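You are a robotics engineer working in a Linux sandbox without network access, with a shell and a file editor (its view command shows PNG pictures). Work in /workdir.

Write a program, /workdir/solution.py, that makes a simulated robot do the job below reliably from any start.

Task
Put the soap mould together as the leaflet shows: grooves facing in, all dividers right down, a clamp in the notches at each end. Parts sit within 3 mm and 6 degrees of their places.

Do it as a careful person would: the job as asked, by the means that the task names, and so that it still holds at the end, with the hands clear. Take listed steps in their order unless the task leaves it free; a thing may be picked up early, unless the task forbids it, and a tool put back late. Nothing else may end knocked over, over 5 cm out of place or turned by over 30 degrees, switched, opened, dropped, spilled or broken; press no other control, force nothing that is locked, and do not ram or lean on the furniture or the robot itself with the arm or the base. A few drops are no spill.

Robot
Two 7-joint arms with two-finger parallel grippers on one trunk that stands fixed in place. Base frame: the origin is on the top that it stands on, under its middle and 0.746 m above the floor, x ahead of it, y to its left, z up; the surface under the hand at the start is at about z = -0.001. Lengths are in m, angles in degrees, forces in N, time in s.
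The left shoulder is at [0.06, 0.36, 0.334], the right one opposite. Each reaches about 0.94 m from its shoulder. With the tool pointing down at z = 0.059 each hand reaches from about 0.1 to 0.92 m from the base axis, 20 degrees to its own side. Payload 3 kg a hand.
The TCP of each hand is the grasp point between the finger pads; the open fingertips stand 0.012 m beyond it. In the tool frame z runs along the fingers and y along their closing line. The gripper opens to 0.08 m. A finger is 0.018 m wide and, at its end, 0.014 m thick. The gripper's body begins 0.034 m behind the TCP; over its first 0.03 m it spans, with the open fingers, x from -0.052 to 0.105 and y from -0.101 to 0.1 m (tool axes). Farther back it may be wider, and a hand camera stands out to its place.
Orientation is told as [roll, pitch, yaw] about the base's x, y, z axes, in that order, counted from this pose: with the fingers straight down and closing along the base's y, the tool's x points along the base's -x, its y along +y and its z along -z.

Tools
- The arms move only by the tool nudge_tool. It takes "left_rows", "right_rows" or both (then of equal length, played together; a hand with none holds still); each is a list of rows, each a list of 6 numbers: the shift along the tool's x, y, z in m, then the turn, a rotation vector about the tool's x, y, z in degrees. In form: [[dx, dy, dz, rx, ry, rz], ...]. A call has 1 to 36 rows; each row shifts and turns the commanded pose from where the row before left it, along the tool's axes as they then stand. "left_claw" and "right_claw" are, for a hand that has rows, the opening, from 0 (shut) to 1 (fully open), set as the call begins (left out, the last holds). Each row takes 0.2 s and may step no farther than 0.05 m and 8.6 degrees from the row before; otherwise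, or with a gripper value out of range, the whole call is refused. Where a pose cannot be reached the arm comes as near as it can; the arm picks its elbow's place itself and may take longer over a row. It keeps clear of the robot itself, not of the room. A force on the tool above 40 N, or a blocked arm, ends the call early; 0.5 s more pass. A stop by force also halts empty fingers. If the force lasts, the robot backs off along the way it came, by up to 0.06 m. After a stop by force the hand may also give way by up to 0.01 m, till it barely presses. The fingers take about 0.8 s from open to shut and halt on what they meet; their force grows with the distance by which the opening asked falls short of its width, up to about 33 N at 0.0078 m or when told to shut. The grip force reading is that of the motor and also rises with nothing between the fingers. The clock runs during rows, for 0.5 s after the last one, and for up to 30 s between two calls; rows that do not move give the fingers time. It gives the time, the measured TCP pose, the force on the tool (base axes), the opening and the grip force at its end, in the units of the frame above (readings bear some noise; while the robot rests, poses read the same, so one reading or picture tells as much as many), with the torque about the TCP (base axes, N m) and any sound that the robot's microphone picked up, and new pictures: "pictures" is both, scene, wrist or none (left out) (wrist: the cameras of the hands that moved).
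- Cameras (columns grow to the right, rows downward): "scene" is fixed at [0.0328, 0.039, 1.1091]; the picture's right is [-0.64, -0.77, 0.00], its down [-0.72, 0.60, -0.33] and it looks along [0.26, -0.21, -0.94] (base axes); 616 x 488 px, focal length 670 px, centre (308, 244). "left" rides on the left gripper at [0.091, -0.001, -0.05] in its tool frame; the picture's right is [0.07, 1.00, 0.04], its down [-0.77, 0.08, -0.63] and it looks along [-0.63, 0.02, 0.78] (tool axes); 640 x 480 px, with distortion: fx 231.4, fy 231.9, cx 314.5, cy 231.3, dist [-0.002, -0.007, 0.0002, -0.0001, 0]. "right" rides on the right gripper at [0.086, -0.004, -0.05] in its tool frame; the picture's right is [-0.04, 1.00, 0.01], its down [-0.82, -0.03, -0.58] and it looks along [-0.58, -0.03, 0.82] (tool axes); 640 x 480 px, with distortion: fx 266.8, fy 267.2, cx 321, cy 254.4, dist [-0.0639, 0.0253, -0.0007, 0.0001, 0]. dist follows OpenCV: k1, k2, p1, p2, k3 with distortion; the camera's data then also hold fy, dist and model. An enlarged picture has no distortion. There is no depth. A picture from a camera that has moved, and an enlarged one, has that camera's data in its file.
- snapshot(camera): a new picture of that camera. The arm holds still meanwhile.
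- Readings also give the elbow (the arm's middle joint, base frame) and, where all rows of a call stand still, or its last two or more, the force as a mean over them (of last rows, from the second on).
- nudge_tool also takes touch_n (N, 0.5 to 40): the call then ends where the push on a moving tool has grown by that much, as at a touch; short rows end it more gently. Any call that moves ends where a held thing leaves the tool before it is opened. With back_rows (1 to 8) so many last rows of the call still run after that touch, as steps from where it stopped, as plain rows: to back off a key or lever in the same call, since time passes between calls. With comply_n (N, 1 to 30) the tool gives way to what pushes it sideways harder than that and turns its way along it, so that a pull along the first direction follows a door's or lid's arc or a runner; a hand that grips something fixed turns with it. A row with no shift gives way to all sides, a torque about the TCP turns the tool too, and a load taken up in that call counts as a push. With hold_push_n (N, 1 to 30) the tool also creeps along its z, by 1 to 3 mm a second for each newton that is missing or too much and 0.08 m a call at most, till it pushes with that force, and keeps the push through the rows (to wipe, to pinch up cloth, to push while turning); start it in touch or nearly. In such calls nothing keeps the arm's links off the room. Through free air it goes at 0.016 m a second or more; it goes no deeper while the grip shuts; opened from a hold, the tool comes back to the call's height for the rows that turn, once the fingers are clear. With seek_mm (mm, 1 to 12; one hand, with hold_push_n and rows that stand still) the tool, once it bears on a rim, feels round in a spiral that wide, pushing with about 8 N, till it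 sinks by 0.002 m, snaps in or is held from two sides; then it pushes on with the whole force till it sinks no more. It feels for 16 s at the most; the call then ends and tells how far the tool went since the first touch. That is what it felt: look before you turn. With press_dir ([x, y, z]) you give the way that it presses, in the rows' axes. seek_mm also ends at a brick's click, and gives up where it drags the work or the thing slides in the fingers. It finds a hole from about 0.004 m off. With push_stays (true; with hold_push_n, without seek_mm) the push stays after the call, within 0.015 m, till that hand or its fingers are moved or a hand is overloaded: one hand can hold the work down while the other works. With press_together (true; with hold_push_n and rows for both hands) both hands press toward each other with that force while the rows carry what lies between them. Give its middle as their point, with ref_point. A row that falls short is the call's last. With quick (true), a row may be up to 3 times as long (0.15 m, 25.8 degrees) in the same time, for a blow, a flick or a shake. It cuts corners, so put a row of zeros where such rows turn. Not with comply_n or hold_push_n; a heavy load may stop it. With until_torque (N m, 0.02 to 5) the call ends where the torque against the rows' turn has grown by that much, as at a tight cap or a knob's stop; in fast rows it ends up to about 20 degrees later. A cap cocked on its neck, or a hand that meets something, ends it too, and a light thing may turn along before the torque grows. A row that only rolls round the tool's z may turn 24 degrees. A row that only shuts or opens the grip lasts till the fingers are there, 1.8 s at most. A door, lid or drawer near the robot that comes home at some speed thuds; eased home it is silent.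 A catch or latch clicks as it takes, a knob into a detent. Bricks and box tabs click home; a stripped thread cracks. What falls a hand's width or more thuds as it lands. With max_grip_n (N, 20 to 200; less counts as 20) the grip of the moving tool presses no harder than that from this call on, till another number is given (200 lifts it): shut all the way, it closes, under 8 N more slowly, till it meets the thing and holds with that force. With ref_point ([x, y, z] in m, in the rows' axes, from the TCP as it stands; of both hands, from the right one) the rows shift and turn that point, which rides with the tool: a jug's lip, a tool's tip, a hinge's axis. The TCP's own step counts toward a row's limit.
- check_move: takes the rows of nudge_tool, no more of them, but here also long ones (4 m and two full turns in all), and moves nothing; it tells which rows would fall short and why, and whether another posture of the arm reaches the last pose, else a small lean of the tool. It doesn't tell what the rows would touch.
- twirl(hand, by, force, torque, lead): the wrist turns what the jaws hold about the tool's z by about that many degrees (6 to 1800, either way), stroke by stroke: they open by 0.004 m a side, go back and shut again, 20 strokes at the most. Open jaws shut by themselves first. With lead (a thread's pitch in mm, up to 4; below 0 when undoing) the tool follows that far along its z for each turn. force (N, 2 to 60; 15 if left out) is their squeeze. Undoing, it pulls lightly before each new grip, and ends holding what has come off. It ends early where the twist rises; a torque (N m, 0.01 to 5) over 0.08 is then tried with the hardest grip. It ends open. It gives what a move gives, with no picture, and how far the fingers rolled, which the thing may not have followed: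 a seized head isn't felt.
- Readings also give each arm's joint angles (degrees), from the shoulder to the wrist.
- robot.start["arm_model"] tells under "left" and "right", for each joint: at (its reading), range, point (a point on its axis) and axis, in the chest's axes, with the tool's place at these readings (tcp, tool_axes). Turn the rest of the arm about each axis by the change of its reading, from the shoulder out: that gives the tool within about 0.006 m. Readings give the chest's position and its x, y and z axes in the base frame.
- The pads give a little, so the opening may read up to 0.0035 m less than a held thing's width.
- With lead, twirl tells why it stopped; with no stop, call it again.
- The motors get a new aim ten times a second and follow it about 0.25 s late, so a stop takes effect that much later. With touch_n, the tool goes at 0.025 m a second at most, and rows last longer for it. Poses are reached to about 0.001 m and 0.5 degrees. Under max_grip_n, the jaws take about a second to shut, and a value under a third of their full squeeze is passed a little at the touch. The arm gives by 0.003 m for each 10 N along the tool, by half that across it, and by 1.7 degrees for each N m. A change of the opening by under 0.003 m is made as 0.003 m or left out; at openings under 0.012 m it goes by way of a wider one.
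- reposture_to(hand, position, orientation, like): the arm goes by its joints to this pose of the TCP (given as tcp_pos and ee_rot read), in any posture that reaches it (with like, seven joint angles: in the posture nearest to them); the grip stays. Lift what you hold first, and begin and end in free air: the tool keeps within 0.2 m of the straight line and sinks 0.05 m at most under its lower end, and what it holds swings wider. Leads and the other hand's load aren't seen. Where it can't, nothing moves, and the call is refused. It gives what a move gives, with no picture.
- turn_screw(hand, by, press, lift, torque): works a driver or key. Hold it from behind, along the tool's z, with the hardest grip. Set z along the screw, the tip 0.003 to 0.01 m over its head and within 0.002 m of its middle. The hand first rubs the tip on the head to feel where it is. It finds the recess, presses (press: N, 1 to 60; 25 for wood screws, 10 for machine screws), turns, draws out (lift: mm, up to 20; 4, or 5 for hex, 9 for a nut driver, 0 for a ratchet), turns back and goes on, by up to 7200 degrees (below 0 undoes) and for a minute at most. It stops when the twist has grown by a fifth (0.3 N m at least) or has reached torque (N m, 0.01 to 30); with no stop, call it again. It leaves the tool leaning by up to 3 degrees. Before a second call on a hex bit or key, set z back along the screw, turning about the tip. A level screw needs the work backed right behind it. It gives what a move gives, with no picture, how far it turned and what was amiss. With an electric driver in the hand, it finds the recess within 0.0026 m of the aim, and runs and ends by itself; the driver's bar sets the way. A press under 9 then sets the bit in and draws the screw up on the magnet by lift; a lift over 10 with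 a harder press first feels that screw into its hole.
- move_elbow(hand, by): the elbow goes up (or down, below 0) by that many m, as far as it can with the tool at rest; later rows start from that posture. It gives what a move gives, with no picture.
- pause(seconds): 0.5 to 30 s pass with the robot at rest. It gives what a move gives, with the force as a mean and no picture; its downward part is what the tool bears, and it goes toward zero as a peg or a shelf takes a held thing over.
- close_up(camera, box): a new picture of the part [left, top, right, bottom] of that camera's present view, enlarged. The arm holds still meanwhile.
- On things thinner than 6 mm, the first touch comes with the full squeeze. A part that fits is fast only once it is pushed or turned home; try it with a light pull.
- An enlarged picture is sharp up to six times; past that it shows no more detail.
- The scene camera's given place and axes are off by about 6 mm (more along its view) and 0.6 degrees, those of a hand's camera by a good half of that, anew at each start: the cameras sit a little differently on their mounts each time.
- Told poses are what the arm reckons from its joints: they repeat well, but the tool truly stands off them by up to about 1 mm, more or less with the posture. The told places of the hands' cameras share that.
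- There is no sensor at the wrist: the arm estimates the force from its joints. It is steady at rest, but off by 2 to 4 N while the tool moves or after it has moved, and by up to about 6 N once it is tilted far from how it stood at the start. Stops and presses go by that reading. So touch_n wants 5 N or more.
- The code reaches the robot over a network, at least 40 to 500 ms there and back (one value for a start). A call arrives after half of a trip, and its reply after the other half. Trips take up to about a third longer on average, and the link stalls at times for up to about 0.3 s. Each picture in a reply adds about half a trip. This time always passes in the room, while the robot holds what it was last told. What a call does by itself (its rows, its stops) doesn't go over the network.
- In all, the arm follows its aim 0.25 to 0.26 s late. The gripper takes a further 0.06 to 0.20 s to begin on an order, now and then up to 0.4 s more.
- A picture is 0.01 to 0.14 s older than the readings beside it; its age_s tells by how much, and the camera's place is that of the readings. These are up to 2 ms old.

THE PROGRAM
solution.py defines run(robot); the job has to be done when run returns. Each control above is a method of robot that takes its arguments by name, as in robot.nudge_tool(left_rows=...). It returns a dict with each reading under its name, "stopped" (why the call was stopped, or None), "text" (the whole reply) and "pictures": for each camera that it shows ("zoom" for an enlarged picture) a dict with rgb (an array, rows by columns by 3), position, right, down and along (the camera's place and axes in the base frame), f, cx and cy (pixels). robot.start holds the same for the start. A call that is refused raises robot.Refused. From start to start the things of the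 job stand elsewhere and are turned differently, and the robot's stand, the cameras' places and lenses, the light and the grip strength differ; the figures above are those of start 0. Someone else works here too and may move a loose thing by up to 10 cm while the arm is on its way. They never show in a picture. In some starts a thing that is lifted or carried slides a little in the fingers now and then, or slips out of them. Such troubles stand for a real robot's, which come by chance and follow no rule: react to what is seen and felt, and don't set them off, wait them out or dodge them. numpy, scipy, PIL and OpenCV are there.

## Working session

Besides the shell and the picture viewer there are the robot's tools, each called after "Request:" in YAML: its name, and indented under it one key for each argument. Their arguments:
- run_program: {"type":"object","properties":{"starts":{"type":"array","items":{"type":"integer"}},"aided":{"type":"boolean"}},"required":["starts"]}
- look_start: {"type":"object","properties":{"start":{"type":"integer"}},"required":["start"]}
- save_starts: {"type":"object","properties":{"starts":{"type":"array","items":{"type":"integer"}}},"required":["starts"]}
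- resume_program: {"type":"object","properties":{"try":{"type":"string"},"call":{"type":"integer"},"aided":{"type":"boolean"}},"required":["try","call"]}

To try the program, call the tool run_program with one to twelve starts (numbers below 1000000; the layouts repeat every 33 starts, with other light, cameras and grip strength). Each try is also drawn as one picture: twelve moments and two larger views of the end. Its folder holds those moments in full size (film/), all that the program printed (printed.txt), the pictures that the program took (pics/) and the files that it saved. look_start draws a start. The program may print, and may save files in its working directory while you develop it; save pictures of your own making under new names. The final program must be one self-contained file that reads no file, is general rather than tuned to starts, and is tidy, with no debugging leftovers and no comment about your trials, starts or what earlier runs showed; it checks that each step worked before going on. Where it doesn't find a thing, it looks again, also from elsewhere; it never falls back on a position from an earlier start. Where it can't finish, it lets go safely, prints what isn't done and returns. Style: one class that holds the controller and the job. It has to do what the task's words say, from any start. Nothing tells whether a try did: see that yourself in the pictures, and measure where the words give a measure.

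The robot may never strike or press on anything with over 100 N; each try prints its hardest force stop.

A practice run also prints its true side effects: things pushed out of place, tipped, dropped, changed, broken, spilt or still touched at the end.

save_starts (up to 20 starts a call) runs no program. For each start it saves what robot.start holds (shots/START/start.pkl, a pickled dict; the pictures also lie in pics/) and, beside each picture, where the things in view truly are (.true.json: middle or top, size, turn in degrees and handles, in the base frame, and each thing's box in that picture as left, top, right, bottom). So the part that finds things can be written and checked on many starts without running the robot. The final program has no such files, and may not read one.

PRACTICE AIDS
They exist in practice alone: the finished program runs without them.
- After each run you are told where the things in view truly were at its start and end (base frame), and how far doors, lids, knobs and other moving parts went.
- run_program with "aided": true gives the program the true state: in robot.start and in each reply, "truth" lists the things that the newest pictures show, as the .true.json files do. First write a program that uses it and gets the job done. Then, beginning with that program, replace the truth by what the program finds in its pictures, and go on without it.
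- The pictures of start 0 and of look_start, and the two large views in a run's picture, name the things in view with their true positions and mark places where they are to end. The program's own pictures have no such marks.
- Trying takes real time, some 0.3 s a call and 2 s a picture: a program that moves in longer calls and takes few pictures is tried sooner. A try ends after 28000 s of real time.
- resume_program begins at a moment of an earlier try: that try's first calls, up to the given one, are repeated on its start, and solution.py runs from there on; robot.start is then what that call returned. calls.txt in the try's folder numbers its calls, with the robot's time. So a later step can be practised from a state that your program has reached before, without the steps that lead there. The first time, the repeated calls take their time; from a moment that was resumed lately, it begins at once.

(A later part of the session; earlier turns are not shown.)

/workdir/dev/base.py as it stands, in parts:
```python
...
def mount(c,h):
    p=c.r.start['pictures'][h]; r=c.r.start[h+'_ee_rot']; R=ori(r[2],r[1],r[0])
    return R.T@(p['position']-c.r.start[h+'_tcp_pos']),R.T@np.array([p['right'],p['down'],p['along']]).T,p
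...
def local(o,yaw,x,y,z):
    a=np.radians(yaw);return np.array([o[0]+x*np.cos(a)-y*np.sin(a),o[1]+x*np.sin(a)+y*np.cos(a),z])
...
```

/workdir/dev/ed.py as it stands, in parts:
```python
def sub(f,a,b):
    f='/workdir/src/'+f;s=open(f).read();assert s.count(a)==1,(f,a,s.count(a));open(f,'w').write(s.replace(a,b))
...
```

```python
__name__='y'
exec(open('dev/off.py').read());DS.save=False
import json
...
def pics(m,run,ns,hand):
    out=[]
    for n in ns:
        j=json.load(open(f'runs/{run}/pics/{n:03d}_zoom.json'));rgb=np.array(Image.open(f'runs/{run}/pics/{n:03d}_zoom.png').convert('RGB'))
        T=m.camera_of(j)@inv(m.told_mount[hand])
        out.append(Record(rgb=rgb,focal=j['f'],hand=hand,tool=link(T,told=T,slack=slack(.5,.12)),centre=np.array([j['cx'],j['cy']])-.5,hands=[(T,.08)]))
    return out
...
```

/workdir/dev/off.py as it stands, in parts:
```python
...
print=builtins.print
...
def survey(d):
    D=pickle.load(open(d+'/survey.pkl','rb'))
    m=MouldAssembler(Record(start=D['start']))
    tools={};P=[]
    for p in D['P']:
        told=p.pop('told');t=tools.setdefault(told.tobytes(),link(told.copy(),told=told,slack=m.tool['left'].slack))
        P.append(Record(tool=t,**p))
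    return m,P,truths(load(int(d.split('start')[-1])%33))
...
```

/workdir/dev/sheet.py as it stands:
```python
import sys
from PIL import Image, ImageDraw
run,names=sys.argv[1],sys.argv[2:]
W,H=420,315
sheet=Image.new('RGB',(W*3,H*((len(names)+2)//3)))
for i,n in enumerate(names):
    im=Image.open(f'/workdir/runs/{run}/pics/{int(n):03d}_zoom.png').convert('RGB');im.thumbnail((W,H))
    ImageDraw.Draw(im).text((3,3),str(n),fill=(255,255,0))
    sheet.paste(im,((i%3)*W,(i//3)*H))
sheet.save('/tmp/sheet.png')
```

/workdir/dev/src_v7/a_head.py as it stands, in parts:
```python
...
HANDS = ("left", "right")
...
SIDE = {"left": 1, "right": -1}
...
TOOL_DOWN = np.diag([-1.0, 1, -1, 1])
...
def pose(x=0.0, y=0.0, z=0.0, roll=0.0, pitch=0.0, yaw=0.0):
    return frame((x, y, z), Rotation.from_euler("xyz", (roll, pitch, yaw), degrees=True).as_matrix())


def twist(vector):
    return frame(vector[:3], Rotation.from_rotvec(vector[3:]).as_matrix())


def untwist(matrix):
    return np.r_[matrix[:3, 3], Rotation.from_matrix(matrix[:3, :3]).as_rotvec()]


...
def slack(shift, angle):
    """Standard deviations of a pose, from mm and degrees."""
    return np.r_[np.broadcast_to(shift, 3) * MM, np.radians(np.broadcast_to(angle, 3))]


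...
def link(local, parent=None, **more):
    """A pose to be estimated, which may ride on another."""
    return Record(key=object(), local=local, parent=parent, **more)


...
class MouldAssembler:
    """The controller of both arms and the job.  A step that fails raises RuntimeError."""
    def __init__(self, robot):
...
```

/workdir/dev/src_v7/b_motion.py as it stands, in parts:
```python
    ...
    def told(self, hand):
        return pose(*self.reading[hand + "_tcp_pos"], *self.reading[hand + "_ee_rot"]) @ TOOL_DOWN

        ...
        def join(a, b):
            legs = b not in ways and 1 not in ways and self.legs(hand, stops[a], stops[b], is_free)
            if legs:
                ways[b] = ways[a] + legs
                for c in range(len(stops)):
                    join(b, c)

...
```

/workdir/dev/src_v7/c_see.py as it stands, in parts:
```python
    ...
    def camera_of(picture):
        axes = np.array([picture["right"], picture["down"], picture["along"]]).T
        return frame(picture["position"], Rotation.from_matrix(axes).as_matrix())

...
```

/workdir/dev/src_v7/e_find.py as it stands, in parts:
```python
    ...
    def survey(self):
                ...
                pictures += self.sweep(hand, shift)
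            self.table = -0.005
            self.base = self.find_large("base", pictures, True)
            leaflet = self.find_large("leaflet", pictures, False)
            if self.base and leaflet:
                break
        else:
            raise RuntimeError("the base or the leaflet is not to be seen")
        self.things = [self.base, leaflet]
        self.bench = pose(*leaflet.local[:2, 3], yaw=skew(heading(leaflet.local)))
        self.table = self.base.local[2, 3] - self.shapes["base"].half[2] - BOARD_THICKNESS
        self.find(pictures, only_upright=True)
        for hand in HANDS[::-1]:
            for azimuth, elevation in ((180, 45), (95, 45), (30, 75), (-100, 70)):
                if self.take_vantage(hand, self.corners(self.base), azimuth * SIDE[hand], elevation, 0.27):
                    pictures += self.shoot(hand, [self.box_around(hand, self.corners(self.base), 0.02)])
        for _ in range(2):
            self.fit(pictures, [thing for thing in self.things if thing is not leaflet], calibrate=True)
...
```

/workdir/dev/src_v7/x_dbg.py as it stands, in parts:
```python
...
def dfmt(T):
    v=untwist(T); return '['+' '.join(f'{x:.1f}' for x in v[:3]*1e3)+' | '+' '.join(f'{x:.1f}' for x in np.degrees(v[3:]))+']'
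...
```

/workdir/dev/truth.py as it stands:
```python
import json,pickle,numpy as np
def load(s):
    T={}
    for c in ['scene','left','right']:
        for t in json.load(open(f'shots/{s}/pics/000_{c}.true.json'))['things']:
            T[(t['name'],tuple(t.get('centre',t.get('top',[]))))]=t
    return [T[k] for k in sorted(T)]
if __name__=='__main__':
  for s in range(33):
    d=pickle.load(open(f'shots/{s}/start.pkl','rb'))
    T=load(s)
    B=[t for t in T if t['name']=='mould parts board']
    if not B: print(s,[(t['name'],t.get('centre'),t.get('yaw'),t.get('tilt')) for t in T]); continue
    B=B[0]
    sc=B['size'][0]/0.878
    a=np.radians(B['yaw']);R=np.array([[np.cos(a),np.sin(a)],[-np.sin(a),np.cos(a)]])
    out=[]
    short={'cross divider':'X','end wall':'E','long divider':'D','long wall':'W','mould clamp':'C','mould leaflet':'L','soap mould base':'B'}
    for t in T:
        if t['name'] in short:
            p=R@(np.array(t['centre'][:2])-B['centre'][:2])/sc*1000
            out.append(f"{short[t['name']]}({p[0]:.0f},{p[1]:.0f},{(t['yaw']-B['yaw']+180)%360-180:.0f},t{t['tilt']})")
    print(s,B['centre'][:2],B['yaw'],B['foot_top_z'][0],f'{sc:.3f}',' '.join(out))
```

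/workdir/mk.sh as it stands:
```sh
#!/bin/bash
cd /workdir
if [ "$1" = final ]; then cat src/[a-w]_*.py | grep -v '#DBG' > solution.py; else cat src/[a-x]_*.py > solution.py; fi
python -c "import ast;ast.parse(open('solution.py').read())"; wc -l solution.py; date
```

View /workdir/runs/062_start1992/film.png

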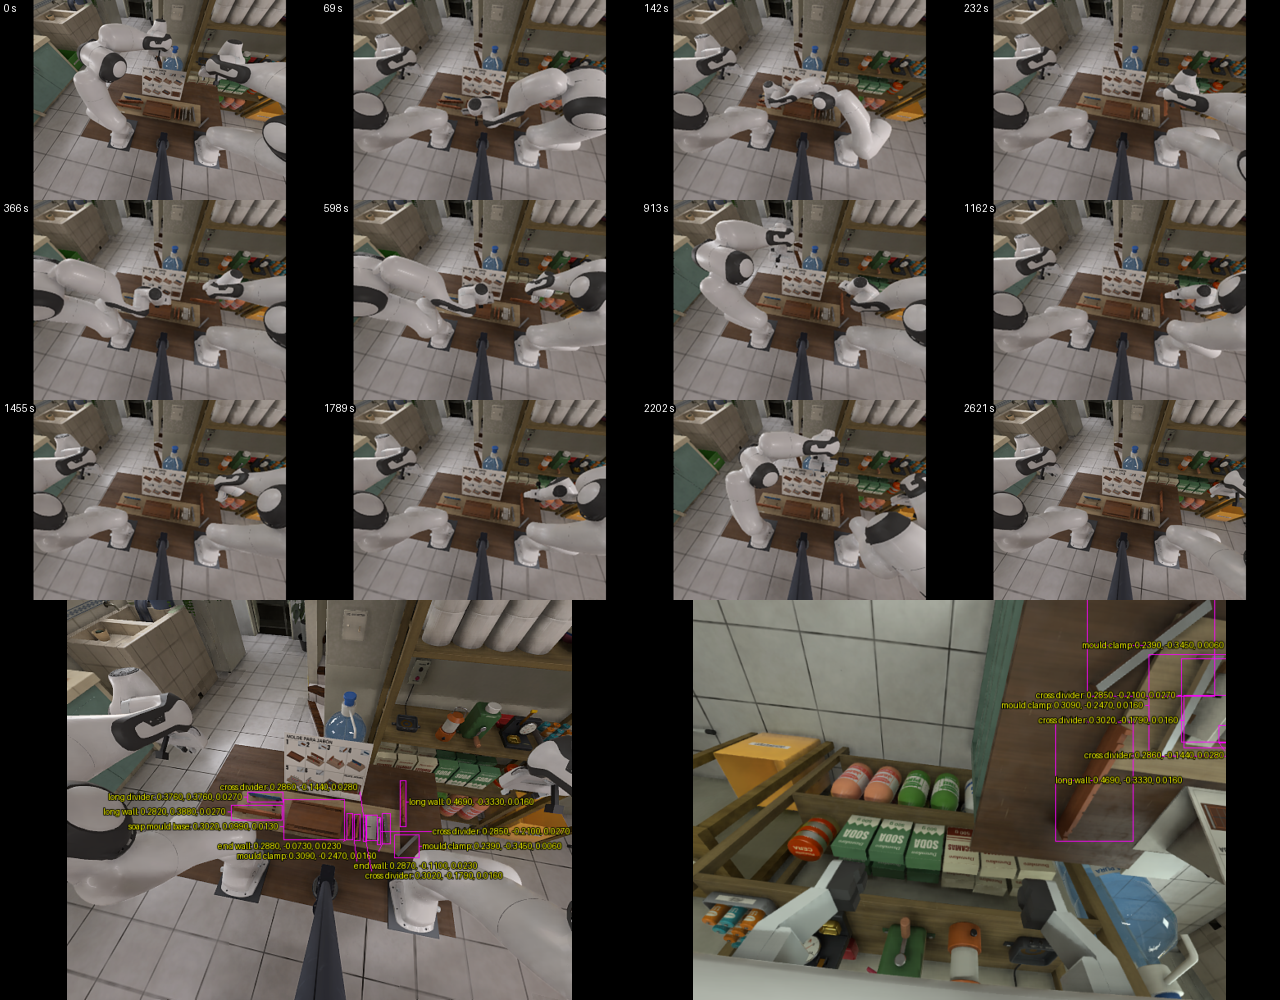

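```bash
cd /workdir && ./mk.sh && echo "MOST_MISHAPS=1" >> solution.py
```

```text
1867 solution.py
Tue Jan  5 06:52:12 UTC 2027
```

Request:
run_program:
  starts: [1992]
  aided: true

```text
start 1992: the program ran to its end; ended at 388 s after 282 calls; force stops 0; side effects: none; picture: runs/063_start1992/film.png
truly, at the start (base frame, m): soap mould base middle [0.301, 0.094, 0.013], turned -91.0 degrees; long wall middle [0.336, 0.378, 0.027], turned 96.0 degrees; end wall middle [0.287, -0.078, 0.023], turned -1.0 degrees; mould clamp middle [0.308, -0.252, 0.016], turned 97.0 degrees; long wall middle [0.28, 0.382, 0.027], turned -91.0 degrees; end wall middle [0.286, -0.115, 0.023], turned -2.0 degrees; mould clamp middle [0.239, -0.345, 0.006], turned -131.0 degrees; long divider middle [0.376, 0.371, 0.028], turned -91.0 degrees; cross divider middle [0.286, -0.15, 0.028], turned -1.0 degrees; cross divider middle [0.301, -0.177, 0.027], turned -4.0 degrees; cross divider middle [0.284, -0.217, 0.028], turned -1.0 degrees; mould leaflet middle [0.551, 0.087, 0.126], turned -91.0 degrees; carboy pump middle [0.952, 0.014, 0.255], slid to -0.0 (shut 0.0, open 0.03)
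truly, at the end (base frame, m): soap mould base middle [0.3, 0.099, 0.013], turned -91.0 degrees; long wall middle [0.238, 0.1, 0.038], turned -91.0 degrees; end wall middle [0.299, 0.008, 0.042], turned -1.0 degrees; mould clamp middle [0.309, -0.247, 0.016], turned 97.0 degrees; long wall middle [0.363, 0.098, 0.038], turned 89.0 degrees; end wall middle [0.302, 0.189, 0.042], turned 180.0 degrees; mould clamp middle [0.239, -0.345, 0.006], turned -131.0 degrees; long divider middle [0.375, 0.363, 0.016], turned -84.0 degrees; cross divider middle [0.286, -0.144, 0.028], turned -1.0 degrees; cross divider middle [0.301, -0.179, 0.016], turned -1.0 degrees; cross divider middle [0.284, -0.211, 0.027], turned -1.0 degrees
truly, parts that move: carboy pump slides from 0 (shut) to 30 (open) mm: -0 at the start, -0 to -0 on the way, -0 at the end; emergency lamp crank turns from 0 (shut) to 360 (open) degrees: 0 at the start, 0 to 0 on the way, 0 at the end
```

```bash
cd /workdir && grep -v "^found\|choose" runs/063_start1992/dbg.txt | cut -c1-200 | head -42; sed -n 60,175p runs/062_start1992/calls.txt | awk '{printf "%s:%s ", $1, substr($4,1,3)}'; ls runs/062_start1992/pics | head -8; ls runs/062_start1992/pics | wc -l
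```

```text
base [0.59 0.07 0.04 0.44 0.59 0.07] (np.float64(0.7608406272031943), np.float64(3409.0), 'err[1.3 -0.2 -1.6 | 0.1 -0.1 -0.4]')
leaflet [0.7  0.09 0.08 0.7  0.14 0.08] (np.float64(0.8074932566677447), np.float64(465.5), 'err[0.2 0.4 -3.4 | 0.2 0.2 -0.4]')
scale 0.9286834325369645 [ 1.4 -1.8  2.5 -7.6 -0.3 -0.9] [ 0.8  1.4 -1.8 -2.6 -6.6 -3.4]
   base 0.78 err[0.7 -0.2 -1.0 | -0.0 -0.0 -0.4]
   leaflet 0.81 err[0.2 0.4 -3.4 | 0.2 0.2 -0.4]
   long wall 0.79 err[-0.2 0.1 -1.4 | 0.1 0.0 0.1]
   end wall 0.76 err[0.3 -0.4 -0.7 | -0.6 0.0 -0.4]
   end wall 0.78 err[0.4 -0.6 -0.7 | -0.4 0.0 -0.1]
   long wall 0.78 err[-0.2 -0.2 -1.4 | -0.1 -0.0 -0.4]
   long divider 0.73 err[0.4 -0.5 -1.5 | -0.3 -5.8 179.5]
   cross divider 0.79 err[-0.4 -0.2 -1.0 | 0.1 6.7 179.5]
   cross divider 0.77 err[-0.1 -0.0 -0.9 | 0.2 6.0 179.6]
   cross divider 0.76 err[-0.2 -0.0 -0.1 | 7.6 0.1 -0.0]
   clamp 0.68 err[0.2 0.3 0.1 | 0.1 0.7 179.9]
   clamp 0.59 err[-0.1 0.1 -0.1 | 0.5 -0.1 -0.2]
FETCH long wall right 4.0 clock 104.0 real 100 cpu 30 call 76
grasp 2 right long wall 0.83 93.0 [-1.0 -1.1 -0.5 | -0.2 0.2 0.0]
  grip [0.0 0.0 17.9 | -31.3 -0.0 177.3] 0 short [0.5 -0.8 -0.7 | 0.3 0.1 -0.3]
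  width 0.011 0.0111 29.0 [-2.5, -1.0, 1.0]
  pull 1.0 [ -1.3   6.  -10.5]
  pull 1.0 [ 0.7 -1.8 -1.8]
  pull 1.0 [-0.2  0.6 -1.9]
update 3 6 base:85/1299 end wa:81/172 end wa:82/48 long w:82/70 long d:72/37 cross :90/4
   m 4 76 71 inhand [3.0 -0.7 -8.1 | -0.5 -6.7 0.2] miss [-0.2 0.2 -0.3 | -0.2 -0.0 0.3] F [[1.9, -0.9, 0.1]] 
   m 5 75 71 inhand [0.1 -0.0 -0.0 | -0.1 0.0 0.0] miss [-0.2 0.2 -0.3 | -0.2 -0.0 0.3] F [[1.9, -0.9, 0.1]] 
   m 6 72 78 inhand [-0.1 0.1 0.0 | 0.2 -0.1 0.1] miss [0.1 -0.0 0.1 | 0.1 0.1 -0.0] F [[0.7, 0.9, -0.5]] 
over 0 [[-0.1, -0.3, -1.0], [-0.1, 0.6, 0.4]] 
   m 7 72 74 inhand [0.1 0.1 -0.0 | 0.1 -0.1 -0.1] miss [0.6 -0.1 0.7 | -0.0 -0.1 -0.2] F [[-0.5, -2.5, 1.9]] 
IN   0 0 [[0.4, -0.3, -3.8], [0.4, 0.3, -4.0]] 
   m 8 71 75 inhand [0.0 0.0 0.1 | 0.0 -0.1 -0.0] miss [-0.2 -0.2 -0.3 | 0.1 -0.0 -0.1] F [[0.4, -2.2, -0.1]] 
DOWN 0.0 [[-0.1, -0.1, -0.1], [-0.1, 0.3, 0.2]]
   m 9 73 76 inhand [0.0 0.2 -0.0 | -0.5 0.1 -0.1] miss [0.0 0.0 0.4 | -0.1 0.1 -0.0] F [] 
SEAT True [[-0.1, 0.1, 0.1], [-0.1, 0.1, -0.1]]
FETCH long wall right 9.9 clock 209.2 real 227 cpu 36 call 144
grasp 10 right long wall 0.79 91.5 [1.3 0.6 -0.5 | -0.6 -0.3 -0.1]
  grip [0.0 0.0 17.9 | 0.0 20.0 0.0] 0 short [0.2 -0.6 -0.2 | 0.2 -0.0 0.1]
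  width 0.011 0.0111 29.1 [-0.4, -1.7, 0.6]
  pull 0.6 [ 0.6 -0.2 -5.6]
   m 11 77 83 77 inhand [0.4 0.7 -0.4 | 0.0 0.1 0.5] miss [-0.0 -0.0 0.4 | -0.2 -0.2 0.0] F [[1.4, -1.3, 1.5]] 
   m 12 69 88 80 inhand [0.0 -0.0 -0.2 | -0.1 -0.0 -0.0] miss [-0.7 0.1 -0.5 | 0.3 -0.1 0.1] F [[2.4, -0.2, -0.3]] 
over 0 [[0.6, 0.1, -0.1], [0.6, -0.0, 0.1]] 
   m 13 73 0 72 inhand [0.0 0.0 0.1 | 0.2 -0.3 0.0] miss [0.5 -0.3 0.8 | -0.0 0.0 -0.2] F [[0.2, -0.5, 1.2]] 
60:clo 61:rep 62:clo 63:rep 64:rep 65:rep 66:rep 67:clo 68:rep 69:clo 70:rep 71:clo 72:rep 73:clo 74:rep 75:rep 76:rep 77:rep 78:rep 79:clo 80:nud 81:nud 82:nud 83:nud 84:nud 85:nud 86:nud 87:rep 88:rep 89:rep 90:clo 91:rep 92:clo 93:rep 94:rep 95:clo 96:rep 97:rep 98:clo 99:rep 100:clo 101:rep 102:clo 103:rep 104:rep 105:rep 106:rep 107:nud 108:clo 109:clo 110:clo 111:clo 112:nud 113:nud 114:rep 115:rep 116:rep 117:clo 118:rep 119:clo 120:rep 121:clo 122:rep 123:clo 124:rep 125:clo 126:rep 127:clo 128:rep 129:rep 130:rep 131:nud 132:clo 133:clo 134:clo 135:clo 136:nud 137:nud 138:rep 139:rep 140:rep 141:rep 142:clo 143:rep 144:clo 145:rep 146:clo 147:rep 148:clo 149:rep 150:clo 151:rep 152:clo 153:rep 154:rep 155:rep 156:rep 157:rep 158:rep 159:rep 160:rep 161:nud 162:clo 163:clo 164:clo 165:clo 166:clo 167:clo 168:clo 169:clo 170:clo 171:clo 172:clo 173:clo 174:clo 175:clo 000_left.json
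000_left.png
000_right.json
000_right.png
000_scene.json
000_scene.png
006_zoom.json
006_zoom.png
1450
```

```bash
cd /workdir && cat runs/062_start1992/pics/006_zoom.json | tr -d ' \n' | cut -c1-600; echo; ls runs/062_start1992/pics | grep zoom.json | sed 's/_zoom.json//' | sort -n | head -75 | tr '\n' ' '; echo; ls runs/063_start1992/pics | grep zoom.json | sed 's/_zoom.json//' | sort -n | head -55 | tr '\n' ' '; cmp runs/062_start1992/pics/006_zoom.png runs/063_start1992/pics/006_zoom.png
```

```text
{"position":[0.2029,0.5621,0.3714],"right":[0.0956,0.9952,0.0192],"down":[0.7829,-0.087,0.6161],"along":[0.6148,-0.0439,-0.7874],"f":400.5,"cx":544.3,"cy":401.1,"age_s":0.029}

006 007 009 010 012 013 016 017 019 020 023 024 026 027 029 030 035 036 039 040 042 043 045 046 049 050 052 053 055 056 059 060 063 067 069 072 078 081 083 086 094 108 110 114 117 120 122 129 130 131 132 139 141 143 146 148 150 156 157 158 159 167 169 171 174 176 178 190 191 192 193 194 195 196 197 
006 007 009 010 013 014 016 017 020 021 023 024 026 027 030 031 036 037 039 040 042 043 046 047 049 050 053 054 056 057 060 061 064 068 070 074 082 086 088 091 098 114 117 120 122 125 128 138 139 140 141 142 143 144 145 runs/062_start1992/pics/006_zoom.png runs/063_start1992/pics/006_zoom.png differ: byte 46, line 3
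```

```bash
cd /workdir && python dev/sheet.py runs/062_start1992 108 109 110 111 132 133 134 135
```

```text
Traceback (most recent call last):
  File "/workdir/dev/sheet.py", line 7, in <module>
    im=Image.open(f'/workdir/runs/{run}/pics/{int(n):03d}_zoom.png').convert('RGB');im.thumbnail((W,H))
       ~~~~~~~~~~^^^^^^^^^^^^^^^^^^^^^^^^^^^^^^^^^^^^^^^^^^^^^^^^^^^
FileNotFoundError: [Errno 2] No such file or directory: '/workdir/runs/runs/062_start1992/pics/108_zoom.png'
```

View /tmp/sheet.png

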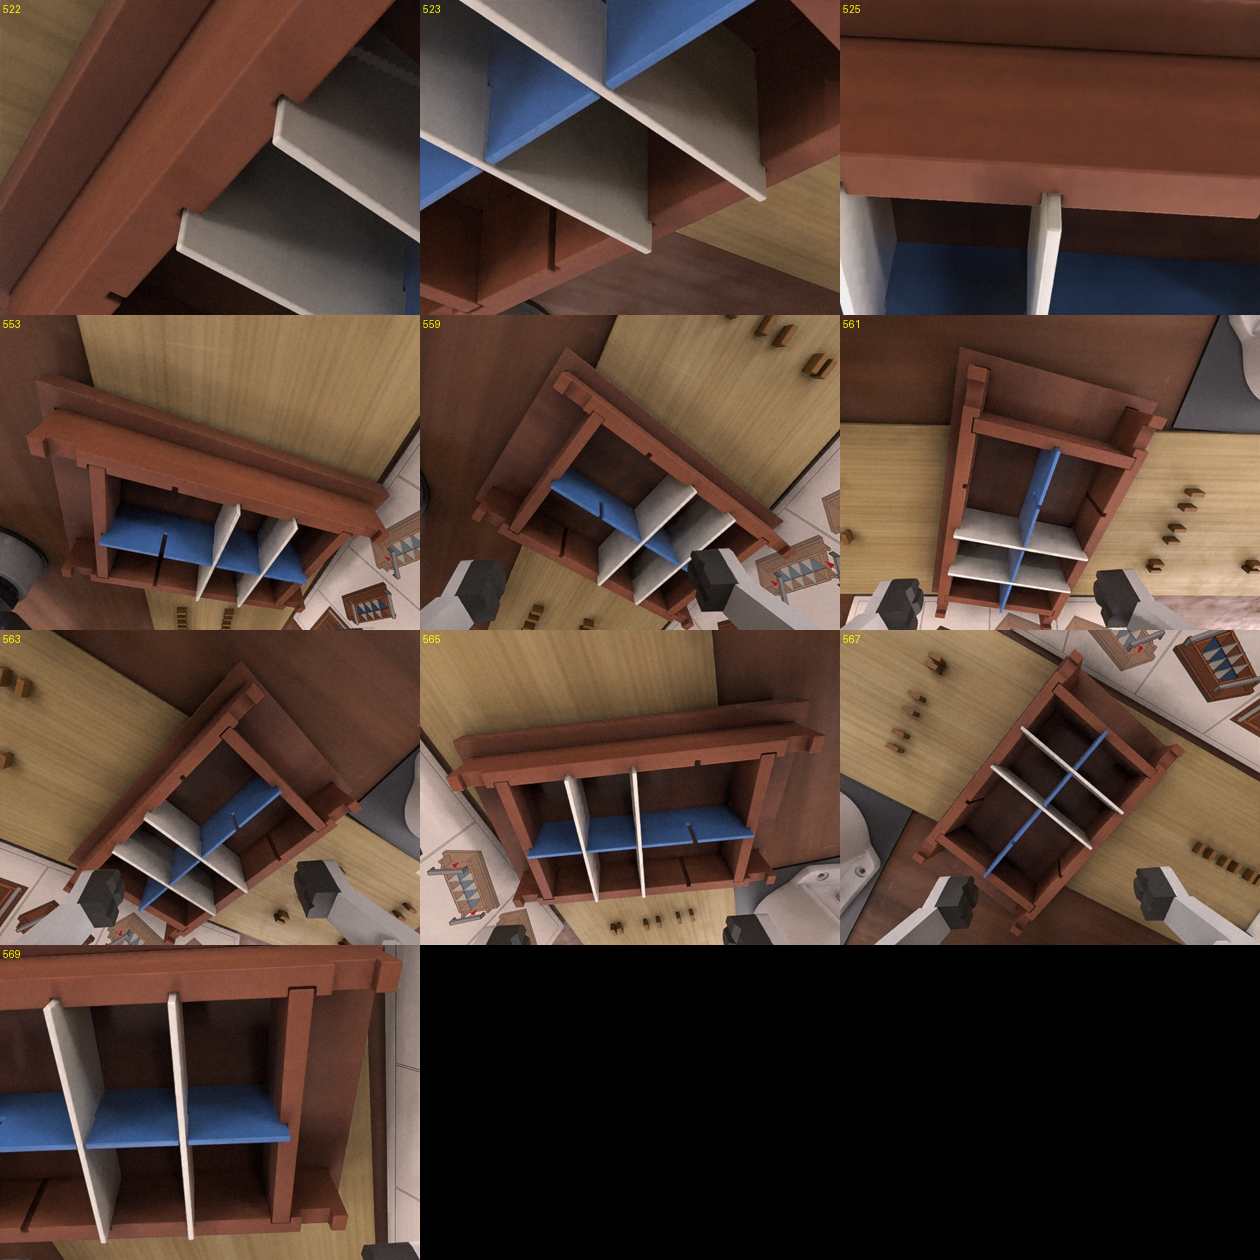

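```bash
cd /workdir && export OPENBLAS_NUM_THREADS=1 && cat > dev/replay.py <<'E'
"""survey of a finished run from its saved pictures"""
__name__='y'
exec(open('dev/off.py').read());DS.save=False
import json,os
from PIL import Image
def start_of(run):
    m=MouldAssembler.__new__(MouldAssembler)
    J={h:json.load(open(f'runs/{run}/pics/000_{h}.json')) for h in HANDS}
    ns=sorted(int(f.split('/')[-1].split('_')[0]) for f in glob.glob(f'runs/{run}/pics/*_zoom.json'))[:40]
    js=[json.load(open(f'runs/{run}/pics/{n:03d}_zoom.json')) for n in ns]
    hands=['left']*16+['right']*20+['left']*4
    mounts={}
    for h,o in (('left',0),('right',16)):
        ms=[inv(pose(x,y*SIDE[h],0.33,pitch=150*(x-.33))@TOOL_DOWN)@m.camera_of(js[o+2*i]) for i,(x,y) in enumerate(zip((0.3,0.47,0.36,0.52,0.28,0.43,0.25,0.49),np.linspace(.56,-.07,8)))]
        v=np.array([untwist(inv(ms[0])@x) for x in ms]);assert abs(v).max()<.03,'irregular'
        mounts[h]=ms[0]@twist(v.mean(0))
    st={'pictures':J}
    for h in HANDS:
        T=m.camera_of(J[h])@inv(mounts[h])@TOOL_DOWN
        st[h+'_tcp_pos']=T[:3,3];st[h+'_ee_rot']=Rotation.from_matrix(T[:3,:3]).as_euler('xyz',degrees=True)
    m.__init__(Record(start=st));P=[];tools={}
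    for n,j,h in zip(ns,js,hands):
        T=m.camera_of(j)@inv(m.told_mount[h]);t=tools.setdefault(len(P)//2 if len(P)<32 else len(P),link(T,told=T,slack=slack(.5,.12)))
        P.append(Record(rgb=np.array(Image.open(f'runs/{run}/pics/{n:03d}_zoom.png').convert('RGB')),focal=j['f'],hand=h,tool=t,centre=np.array([j['cx'],j['cy']])-.5,hands=[(T,.08)]))
    return m,P
def replay(run,seed):
    m,P=start_of(run);m.random=np.random.default_rng(seed);close=itertools.cycle(P[32:])
    m.glide=m.retire=m.take_vantage=m.box_around=lambda *a,**k:True
    m.sweep=lambda h,s=0:[p for p in P[:32] if p.hand==h];m.shoot=lambda *a:[next(close)]
    m.survey();return m,P
def brief(m): return f"scale {m.scale:.3f} "+' '.join(dfmt(inv(m.told_mount[h])@m.mount[h].local) for h in HANDS)+' q '+' '.join(f'{t.quality*100:.0f}' for t in m.things)
E
cat > /tmp/a.py <<'E'
exec(open('dev/replay.py').read())
log=[];dbg=lambda *a,**k:log.append(' '.join(map(str,a)))
for seed in range(int(sys.argv[1]),int(sys.argv[2])):
    log.clear();m,P=replay('062_start1992',seed);print(seed,log[0][:150],'\n   ',brief(m),flush=True)
E
(python /tmp/a.py 0 6 > /tmp/o1 2>&1 & python /tmp/a.py 6 12 > /tmp/o2 2>&1; wait); cat /tmp/o1 /tmp/o2 | sed 's/np.float64//g'
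```

```text
0 base [0.57 0.11 0.06 0.57 0.57 0.2 ] ((0.6019675098428653), (3446.5), '[300.7 80.7 12.0 | 0.0 -0.0 -91.5]') 
    scale 0.927 [-8.7 -1.2 3.8 | -0.2 0.2 0.0] [2.2 0.7 -0.9 | -0.1 -0.6 -0.3] q 53 61 67 68 69 56 53 50
1 base [0.57 0.12 0.07 0.57 0.24 0.16] ((0.7438187695385077), (3410.0), '[301.1 82.9 12.0 | -0.0 -0.0 -91.5]') 
    scale 0.928 [-8.7 0.5 2.8 | -0.4 -0.2 -0.0] [-0.0 1.1 -2.4 | -0.1 -0.4 -0.1] q 51 86 69 51 54 68 42 68 61 57 53 46
2 base [0.57 0.12 0.06 0.26 0.2  0.13] ((0.602726035960458), (3446.5), '[300.7 80.7 12.0 | 0.0 -0.0 -91.5]') 
    scale 0.929 [-17.9 0.4 4.0 | -0.3 0.0 0.1] [1.4 0.4 -2.6 | -0.2 -0.5 -0.2] q 48 61 66 66 63 47 48 45
3 base [0.57 0.12 0.07 0.57 0.44 0.13] ((0.7438428534998375), (3410.0), '[301.0 82.9 12.0 | -0.0 -0.0 -91.5]') 
    scale 0.929 [-7.4 -2.8 1.7 | -0.5 -0.0 -0.1] [1.0 -0.1 -1.2 | -0.3 -0.4 -0.3] q 51 86 69 53 54 68 42 68 31 56 53 46
4 base [0.57 0.11 0.07 0.57 0.3  0.14] ((0.6036758511777656), (3453.5), '[300.9 79.8 12.1 | -0.0 -0.0 -91.5]') 
    scale 0.929 [-4.7 -4.0 0.0 | -0.4 -0.1 -0.0] [-4.3 -2.4 -5.2 | -0.1 -0.5 -0.2] q 66 64 72 77 75 73 75 71 76 76 67 58
5 base [0.57 0.1  0.06 0.57 0.27 0.12] ((0.7435630669573237), (3411.0), '[301.0 82.9 12.0 | -0.0 -0.0 -91.5]') 
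    scale 0.928 [-5.1 -2.6 2.1 | -0.2 -0.1 -0.0] [-4.8 -1.7 -4.7 | 0.1 -0.5 -0.2] q 68 86 77 71 75 77 72 80 77 77 68 58
6 base [0.57 0.12 0.07 0.31 0.18 0.07] ((0.743831878274958), (3410.0), '[301.1 82.9 12.0 | -0.0 -0.0 -91.5]') 
    scale 0.927 [-8.5 1.2 3.4 | -0.4 -0.2 -0.0] [-8.1 0.8 -0.8 | -0.2 -0.4 -0.1] q 69 86 77 71 77 74 80 73 77 77 67 58
7 base [0.44 0.1  0.07 0.24 0.18 0.16] ((0.7438325721179929), (3410.0), '[301.1 82.4 12.0 | -0.0 -0.0 -91.5]') 
    scale 0.928 [-3.5 2.9 4.3 | -0.4 -0.1 -0.1] [-4.5 5.1 0.2 | -0.1 -0.4 -0.2] q 70 86 77 70 75 77 80 73 77 77 67 58
8 base [0.57 0.12 0.06 0.57 0.57 0.17] ((0.7437295239474898), (3410.0), '[301.1 82.9 12.0 | -0.0 -0.0 -91.5]') 
    scale 0.928 [-7.7 1.6 3.6 | -0.4 -0.1 -0.1] [-8.5 2.6 -2.6 | -0.1 -0.4 -0.2] q 66 86 77 70 77 74 80 73 77 77 68 58
9 base [0.57 0.11 0.07 0.24 0.55 0.13] ((0.6019124456322696), (3447.5), '[300.7 80.8 12.0 | 0.0 -0.0 -91.5]') 
    scale 0.927 [-8.4 0.1 2.2 | -0.4 -0.2 -0.1] [-0.8 1.8 -2.3 | -0.2 -0.2 -0.2] q 51 61 69 68 68 56 50
10 base [0.57 0.11 0.06 0.57 0.47 0.05] ((0.7436511012817891), (3410.0), '[301.1 84.0 12.0 | -0.0 -0.0 -91.5]') 
    scale 0.927 [-7.0 -4.8 0.4 | -0.7 -0.0 -0.1] [-5.5 -2.9 -5.1 | -0.4 -0.3 -0.2] q 66 86 76 71 77 75 80 72 77 77 68 58
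11 base [0.44 0.12 0.07 0.44 0.57 0.12] ((0.7429087025538739), (3416.0), '[301.0 84.1 12.0 | -0.0 -0.0 -91.5]') 
    scale 0.929 [1.4 -1.6 2.2 | -0.4 -0.0 -0.1] [0.6 1.7 -2.2 | -0.1 -0.4 -0.2] q 78 86 79 76 78 78 80 73 77 77 68 58
```

```bash
cd /workdir && export OPENBLAS_NUM_THREADS=1 && cat > /tmp/a.py <<'E'
exec(open('dev/replay.py').read())
dbg=lambda *a,**k:0
_fit=MouldAssembler.fit
def fit(m,P,T,calibrate=False,cameras=True):
    b=dfmt(T[0].local);_fit(m,P,T,calibrate,cameras)
    if calibrate: print(len(P),b,'->',dfmt(T[0].local),round(T[0].quality,2),brief(m))
MouldAssembler.fit=fit
m,P=replay(sys.argv[1],int(sys.argv[2]))
for t in m.things: print(t.kind,dfmt(t.local))
E
(python /tmp/a.py 062_start1992 1 > /tmp/o1 2>&1 & python /tmp/a.py 062_start1992 11 > /tmp/o2 2>&1; wait); head -9 /tmp/o1; tail -15 /tmp/o2
```

```text
32 [301.0 86.8 14.2 | 0.0 0.0 -91.5] -> [301.1 83.7 12.0 | -0.0 -0.0 -91.5] 0.74 scale 0.926 [-8.5 -1.8 3.6 | -0.6 -0.0 -0.0] [-7.1 -0.1 -1.7 | -0.2 -0.5 -0.1] q 
32 [292.6 368.3 -3.9 | -0.0 -0.0 -91.4] -> [299.2 367.3 -7.9 | -1.2 -0.4 -91.1] 0.28 scale 0.974 [-0.7 1.1 7.3 | -0.2 -0.1 -0.1] [-6.8 15.0 -9.3 | 0.5 -0.9 -0.5] q 
32 [156.0 98.0 13.9 | 0.0 0.0 -91.5] -> [156.0 98.0 13.9 | 0.0 0.0 -91.5] 0.18 scale 0.970 [-0.0 0.0 0.0 | -0.0 0.0 0.0] [-0.0 0.0 0.0 | -0.0 0.0 0.0] q 
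32 [297.0 102.0 10.0 | 0.0 0.0 -91.8] -> [301.0 87.7 12.0 | -0.0 -0.1 -91.5] 0.74 scale 0.926 [-4.5 -2.3 3.4 | -0.6 -0.0 -0.0] [-3.1 0.1 -1.7 | -0.2 -0.5 -0.1] q 
32 [297.0 102.0 29.4 | 0.0 0.0 -91.8] -> [294.9 90.2 16.3 | 1.7 -1.8 -91.4] 0.41 scale 0.942 [-5.0 -4.9 -4.7 | -0.5 -0.0 -0.0] [2.9 -18.7 -0.9 | -1.7 -1.1 -0.8] q 
32 [282.5 100.2 30.9 | 0.0 0.0 -91.4] -> [302.3 92.7 21.0 | -4.8 4.9 -91.4] 0.28 scale 0.961 [8.1 1.6 2.8 | -0.6 -0.4 -0.1] [-5.0 4.6 0.0 | -0.2 0.3 0.2] q 
32 [301.1 83.7 12.0 | -0.0 -0.0 -91.5] -> [301.1 82.9 12.0 | -0.0 -0.0 -91.5] 0.74 scale 0.926 [-9.3 -1.7 3.6 | -0.6 -0.0 -0.0] [-7.9 -0.2 -1.7 | -0.2 -0.5 -0.1] q 
40 [301.1 82.9 12.0 | -0.0 -0.0 -91.5] -> [301.3 82.6 13.2 | -0.1 -0.0 -91.5] 0.51 scale 0.928 [-9.2 0.6 2.5 | -0.4 -0.2 0.0] [-0.5 1.3 -2.7 | -0.2 -0.4 -0.1] q 51 86 68 52 54 67 42 68 60 57 53 26
40 [301.3 82.6 13.2 | -0.1 -0.0 -91.5] -> [301.2 83.0 13.0 | -0.1 -0.0 -91.5] 0.51 scale 0.928 [-8.7 0.5 2.8 | -0.4 -0.2 -0.0] [-0.0 1.1 -2.4 | -0.1 -0.4 -0.1] q 51 86 69 51 54 68 42 68 61 57 53 46
32 [301.1 87.6 12.0 | -0.0 -0.0 -91.5] -> [301.0 84.1 12.0 | -0.0 -0.0 -91.5] 0.74 scale 0.926 [-8.1 -1.8 3.6 | -0.6 -0.0 -0.0] [-6.7 -0.1 -1.7 | -0.2 -0.5 -0.1] q 
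40 [301.0 84.1 12.0 | -0.0 -0.0 -91.5] -> [300.7 93.0 12.1 | -0.1 -0.0 -91.4] 0.77 scale 0.930 [1.8 -1.5 1.8 | -0.4 -0.1 -0.1] [0.5 1.7 -2.5 | -0.1 -0.4 -0.2] q 77 86 78 54 72 76 75 73 74 74 67 57
40 [300.7 93.0 12.1 | -0.1 -0.0 -91.4] -> [300.7 93.1 12.0 | -0.1 0.0 -91.4] 0.78 scale 0.929 [1.4 -1.6 2.2 | -0.4 -0.0 -0.1] [0.6 1.7 -2.2 | -0.1 -0.4 -0.2] q 78 86 79 76 78 78 80 73 77 77 68 58
base [300.7 93.1 12.0 | -0.1 0.0 -91.4]
leaflet [530.2 78.4 125.1 | -23.3 23.9 -89.2]
long wall [335.8 377.7 25.6 | 0.1 0.2 96.2]
end wall [287.3 -78.9 22.4 | -0.7 0.0 -1.4]
end wall [286.3 -116.1 22.4 | -0.4 0.1 -2.1]
long wall [279.7 382.1 25.6 | -0.1 0.0 -91.4]
cross divider [285.6 -150.7 27.2 | 0.2 6.7 178.6]
long divider [375.4 370.5 26.4 | -3.0 -2.7 88.6]
cross divider [283.9 -217.6 27.2 | 0.3 6.0 178.6]
cross divider [300.8 -177.5 27.0 | 7.6 -0.2 -4.0]
clamp [239.3 -345.5 6.2 | -0.3 0.2 -41.0]
clamp [308.2 -252.7 16.0 | -0.2 -0.6 -173.2]
```

```bash
cd /workdir && export OPENBLAS_NUM_THREADS=1 && cat > /tmp/e.py <<'E'
exec(open('dev/ed.py').read())
sub('e_find.py','''        self.things = [self.base, leaflet]
''','''        # Views that all face one way can't tell a sideways shift of both cameras from one of the things.
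        drift = np.mean([(self.mount[hand].local - self.told_mount[hand])[1, 3] for hand in HANDS])
        DS.drift = drift; drift *= getattr(DS, 'fix', 1)  #DBG
        for node in [self.base, leaflet, *self.mount.values()]:
            node.local = pose(y=-drift) @ node.local
        self.things = [self.base, leaflet]
''')
E
python /tmp/e.py; cat > dev/cal.py <<'E'
exec(open('dev/replay.py').read())
dbg=lambda *a,**k:0
runs=[d[5:] for d in sorted(glob.glob('runs/0[4-9]*')) if int(d[5:8])>=int(sys.argv[3]) and int(d[5:8]) not in(57,58,59) and os.path.exists(d+'/pics/006_zoom.png')]
for run in runs[int(sys.argv[1])::2]:
  for DS.fix in eval(sys.argv[2]):
    try: m,P=replay(run,0)
    except (AssertionError,RuntimeError) as e: print(run,'EXC',e,flush=True);break
    b=brief(m);qs=[];m.base.slack=slack(.1,.02)
    for pics in (P[:32],P[32:36],P[36:]): m.fit(pics,[m.base],cameras=False);qs.append(m.base.quality)
    print(json.dumps(dict(run=run,fix=DS.fix,drift=DS.drift*1e3,qs=qs,n=len(m.things),scale=m.scale,mount=[untwist(inv(m.told_mount[h])@m.mount[h].local).tolist() for h in HANDS],q=[t.quality for t in m.things],base=m.base.local[:3,3].tolist())),flush=True)
E
for d in runs/0[4-6]*; do [ -f $d/pics/006_zoom.png ] && echo $d; done | cut -c6-8 | uniq -c | tr '\n' ' '
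(python dev/cal.py 0 0,1 49 > /tmp/c0 2>&1 & python dev/cal.py 1 0,1 49 > /tmp/c1 2>&1; wait); wc -l /tmp/c0 /tmp/c1
```

```text
      2 040       2 041       1 042       3 043       1 051       1 054       2 055       3 056       1 057       3 060       4 061       2 062       1 063    18 /tmp/c0
   16 /tmp/c1
   34 total
```

```bash
cd /workdir && cat > /tmp/s.py <<'E'
import json,sys,numpy as np
np.set_printoptions(precision=1,suppress=True,linewidth=200)
for l in sorted(l for f in sys.argv[1:] for l in open(f)):
    if l[0]!='{': print(l.strip()[:100]);continue
    r=json.loads(l);M=np.array(r['mount'])[:,:3].ravel()*1e3
    print(r['run'][9:],r['fix'],'drift %.1f'%r['drift'],'qs',[round(q*100) for q in r['qs']],r['n'],'minq %.0f'%(100*min(r['q'])),'lat',M[[0,3]])
E
python /tmp/s.py /tmp/c0 /tmp/c1; for d in runs/0[4-6]*; do ls $d/pics 2>/dev/null | grep -q zoom && echo $d; done | cut -c6-8 | uniq -c | tr -s '\n ' ' '
```

```text
168 0 drift -3.0 qs [80, 78, 79] 12 minq 66 lat [ 0.9 -1.9]
168 1 drift -3.0 qs [80, 78, 79] 12 minq 65 lat [ 0.9 -1.7]
209 0 drift -1.2 qs [81, 80, 82] 12 minq 61 lat [1.4 1.8]
209 1 drift -1.2 qs [81, 80, 82] 12 minq 61 lat [1.4 1.8]
1981 0 drift 2.1 qs [74, 70, 72] 12 minq 60 lat [-1.8  1.2]
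1981 1 drift 2.1 qs [74, 70, 72] 12 minq 60 lat [-1.8  1.1]
1983 0 drift 0.7 qs [76, 76, 72] 12 minq 64 lat [2.2 1.1]
1983 1 drift 0.7 qs [76, 76, 72] 12 minq 64 lat [2.2 1. ]
1986 0 drift -0.8 qs [75, 74, 78] 12 minq 72 lat [-2.  -4.7]
1986 1 drift -0.8 qs [75, 74, 78] 12 minq 72 lat [-1.9 -4.7]
1990 0 drift 4.6 qs [75, 75, 75] 12 minq 64 lat [-0.1  1.8]
1990 1 drift 4.6 qs [75, 75, 75] 12 minq 64 lat [-0.2  1.6]
1991 0 drift 0.1 qs [84, 82, 86] 12 minq 67 lat [3.  1.4]
1991 1 drift 0.1 qs [84, 82, 86] 12 minq 67 lat [3.  1.4]
1986 0 drift -1.8 qs [75, 72, 78] 12 minq 73 lat [-1.9 -4.8]
1986 1 drift -1.8 qs [75, 72, 78] 12 minq 73 lat [-1.9 -4.7]
309 0 drift -0.5 qs [80, 80, 80] 12 minq 52 lat [ 2.7 -0.8]
309 1 drift -0.5 qs [80, 80, 80] 12 minq 52 lat [ 2.7 -0.7]
328 0 drift -2.1 qs [77, 79, 77] 12 minq 66 lat [2.3 1. ]
328 1 drift -2.1 qs [77, 79, 77] 12 minq 66 lat [2.4 1.1]
1986 0 drift -2.6 qs [75, 74, 77] 12 minq 72 lat [-1.9 -4.8]
1986 1 drift -2.6 qs [75, 74, 77] 12 minq 72 lat [-1.9 -4.7]
333 0 drift 1.2 qs [76, 76, 75] 12 minq 68 lat [0.4 0.9]
333 1 drift 1.2 qs [76, 76, 75] 12 minq 68 lat [0.3 0.8]
341 0 drift -0.5 qs [81, 80, 80] 12 minq 62 lat [0.4 0.9]
341 1 drift -0.5 qs [81, 80, 80] 12 minq 62 lat [0.4 0.9]
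360 0 drift 0.0 qs [77, 78, 80] 12 minq 59 lat [0.8 4.7]
360 1 drift 0.0 qs [77, 78, 80] 12 minq 59 lat [0.8 4.7]
1992 0 drift -7.1 qs [61, 27, 46] 8 minq 46 lat [-8.7  2.2]
1992 1 drift -7.1 qs [78, 72, 82] 12 minq 58 lat [1.5 1. ]
1994 0 drift -6.1 qs [76, 74, 80] 12 minq 64 lat [-3.1  0.6]
1994 1 drift -6.1 qs [76, 74, 80] 12 minq 64 lat [-3.   0.9]
1992 0 drift 1.5 qs [78, 73, 82] 12 minq 59 lat [1.4 0.8]
1992 1 drift 1.5 qs [78, 73, 82] 12 minq 59 lat [1.4 0.7]
 6 040 6 041 5 042 4 043 1 044 1 045 6 046 1 047 1 048 1 049 1 050 6 051 1 052 1 053 6 054 6 055 6 056 1 057 1 058 1 059 6 060 6 061 6 062 1 063 
```

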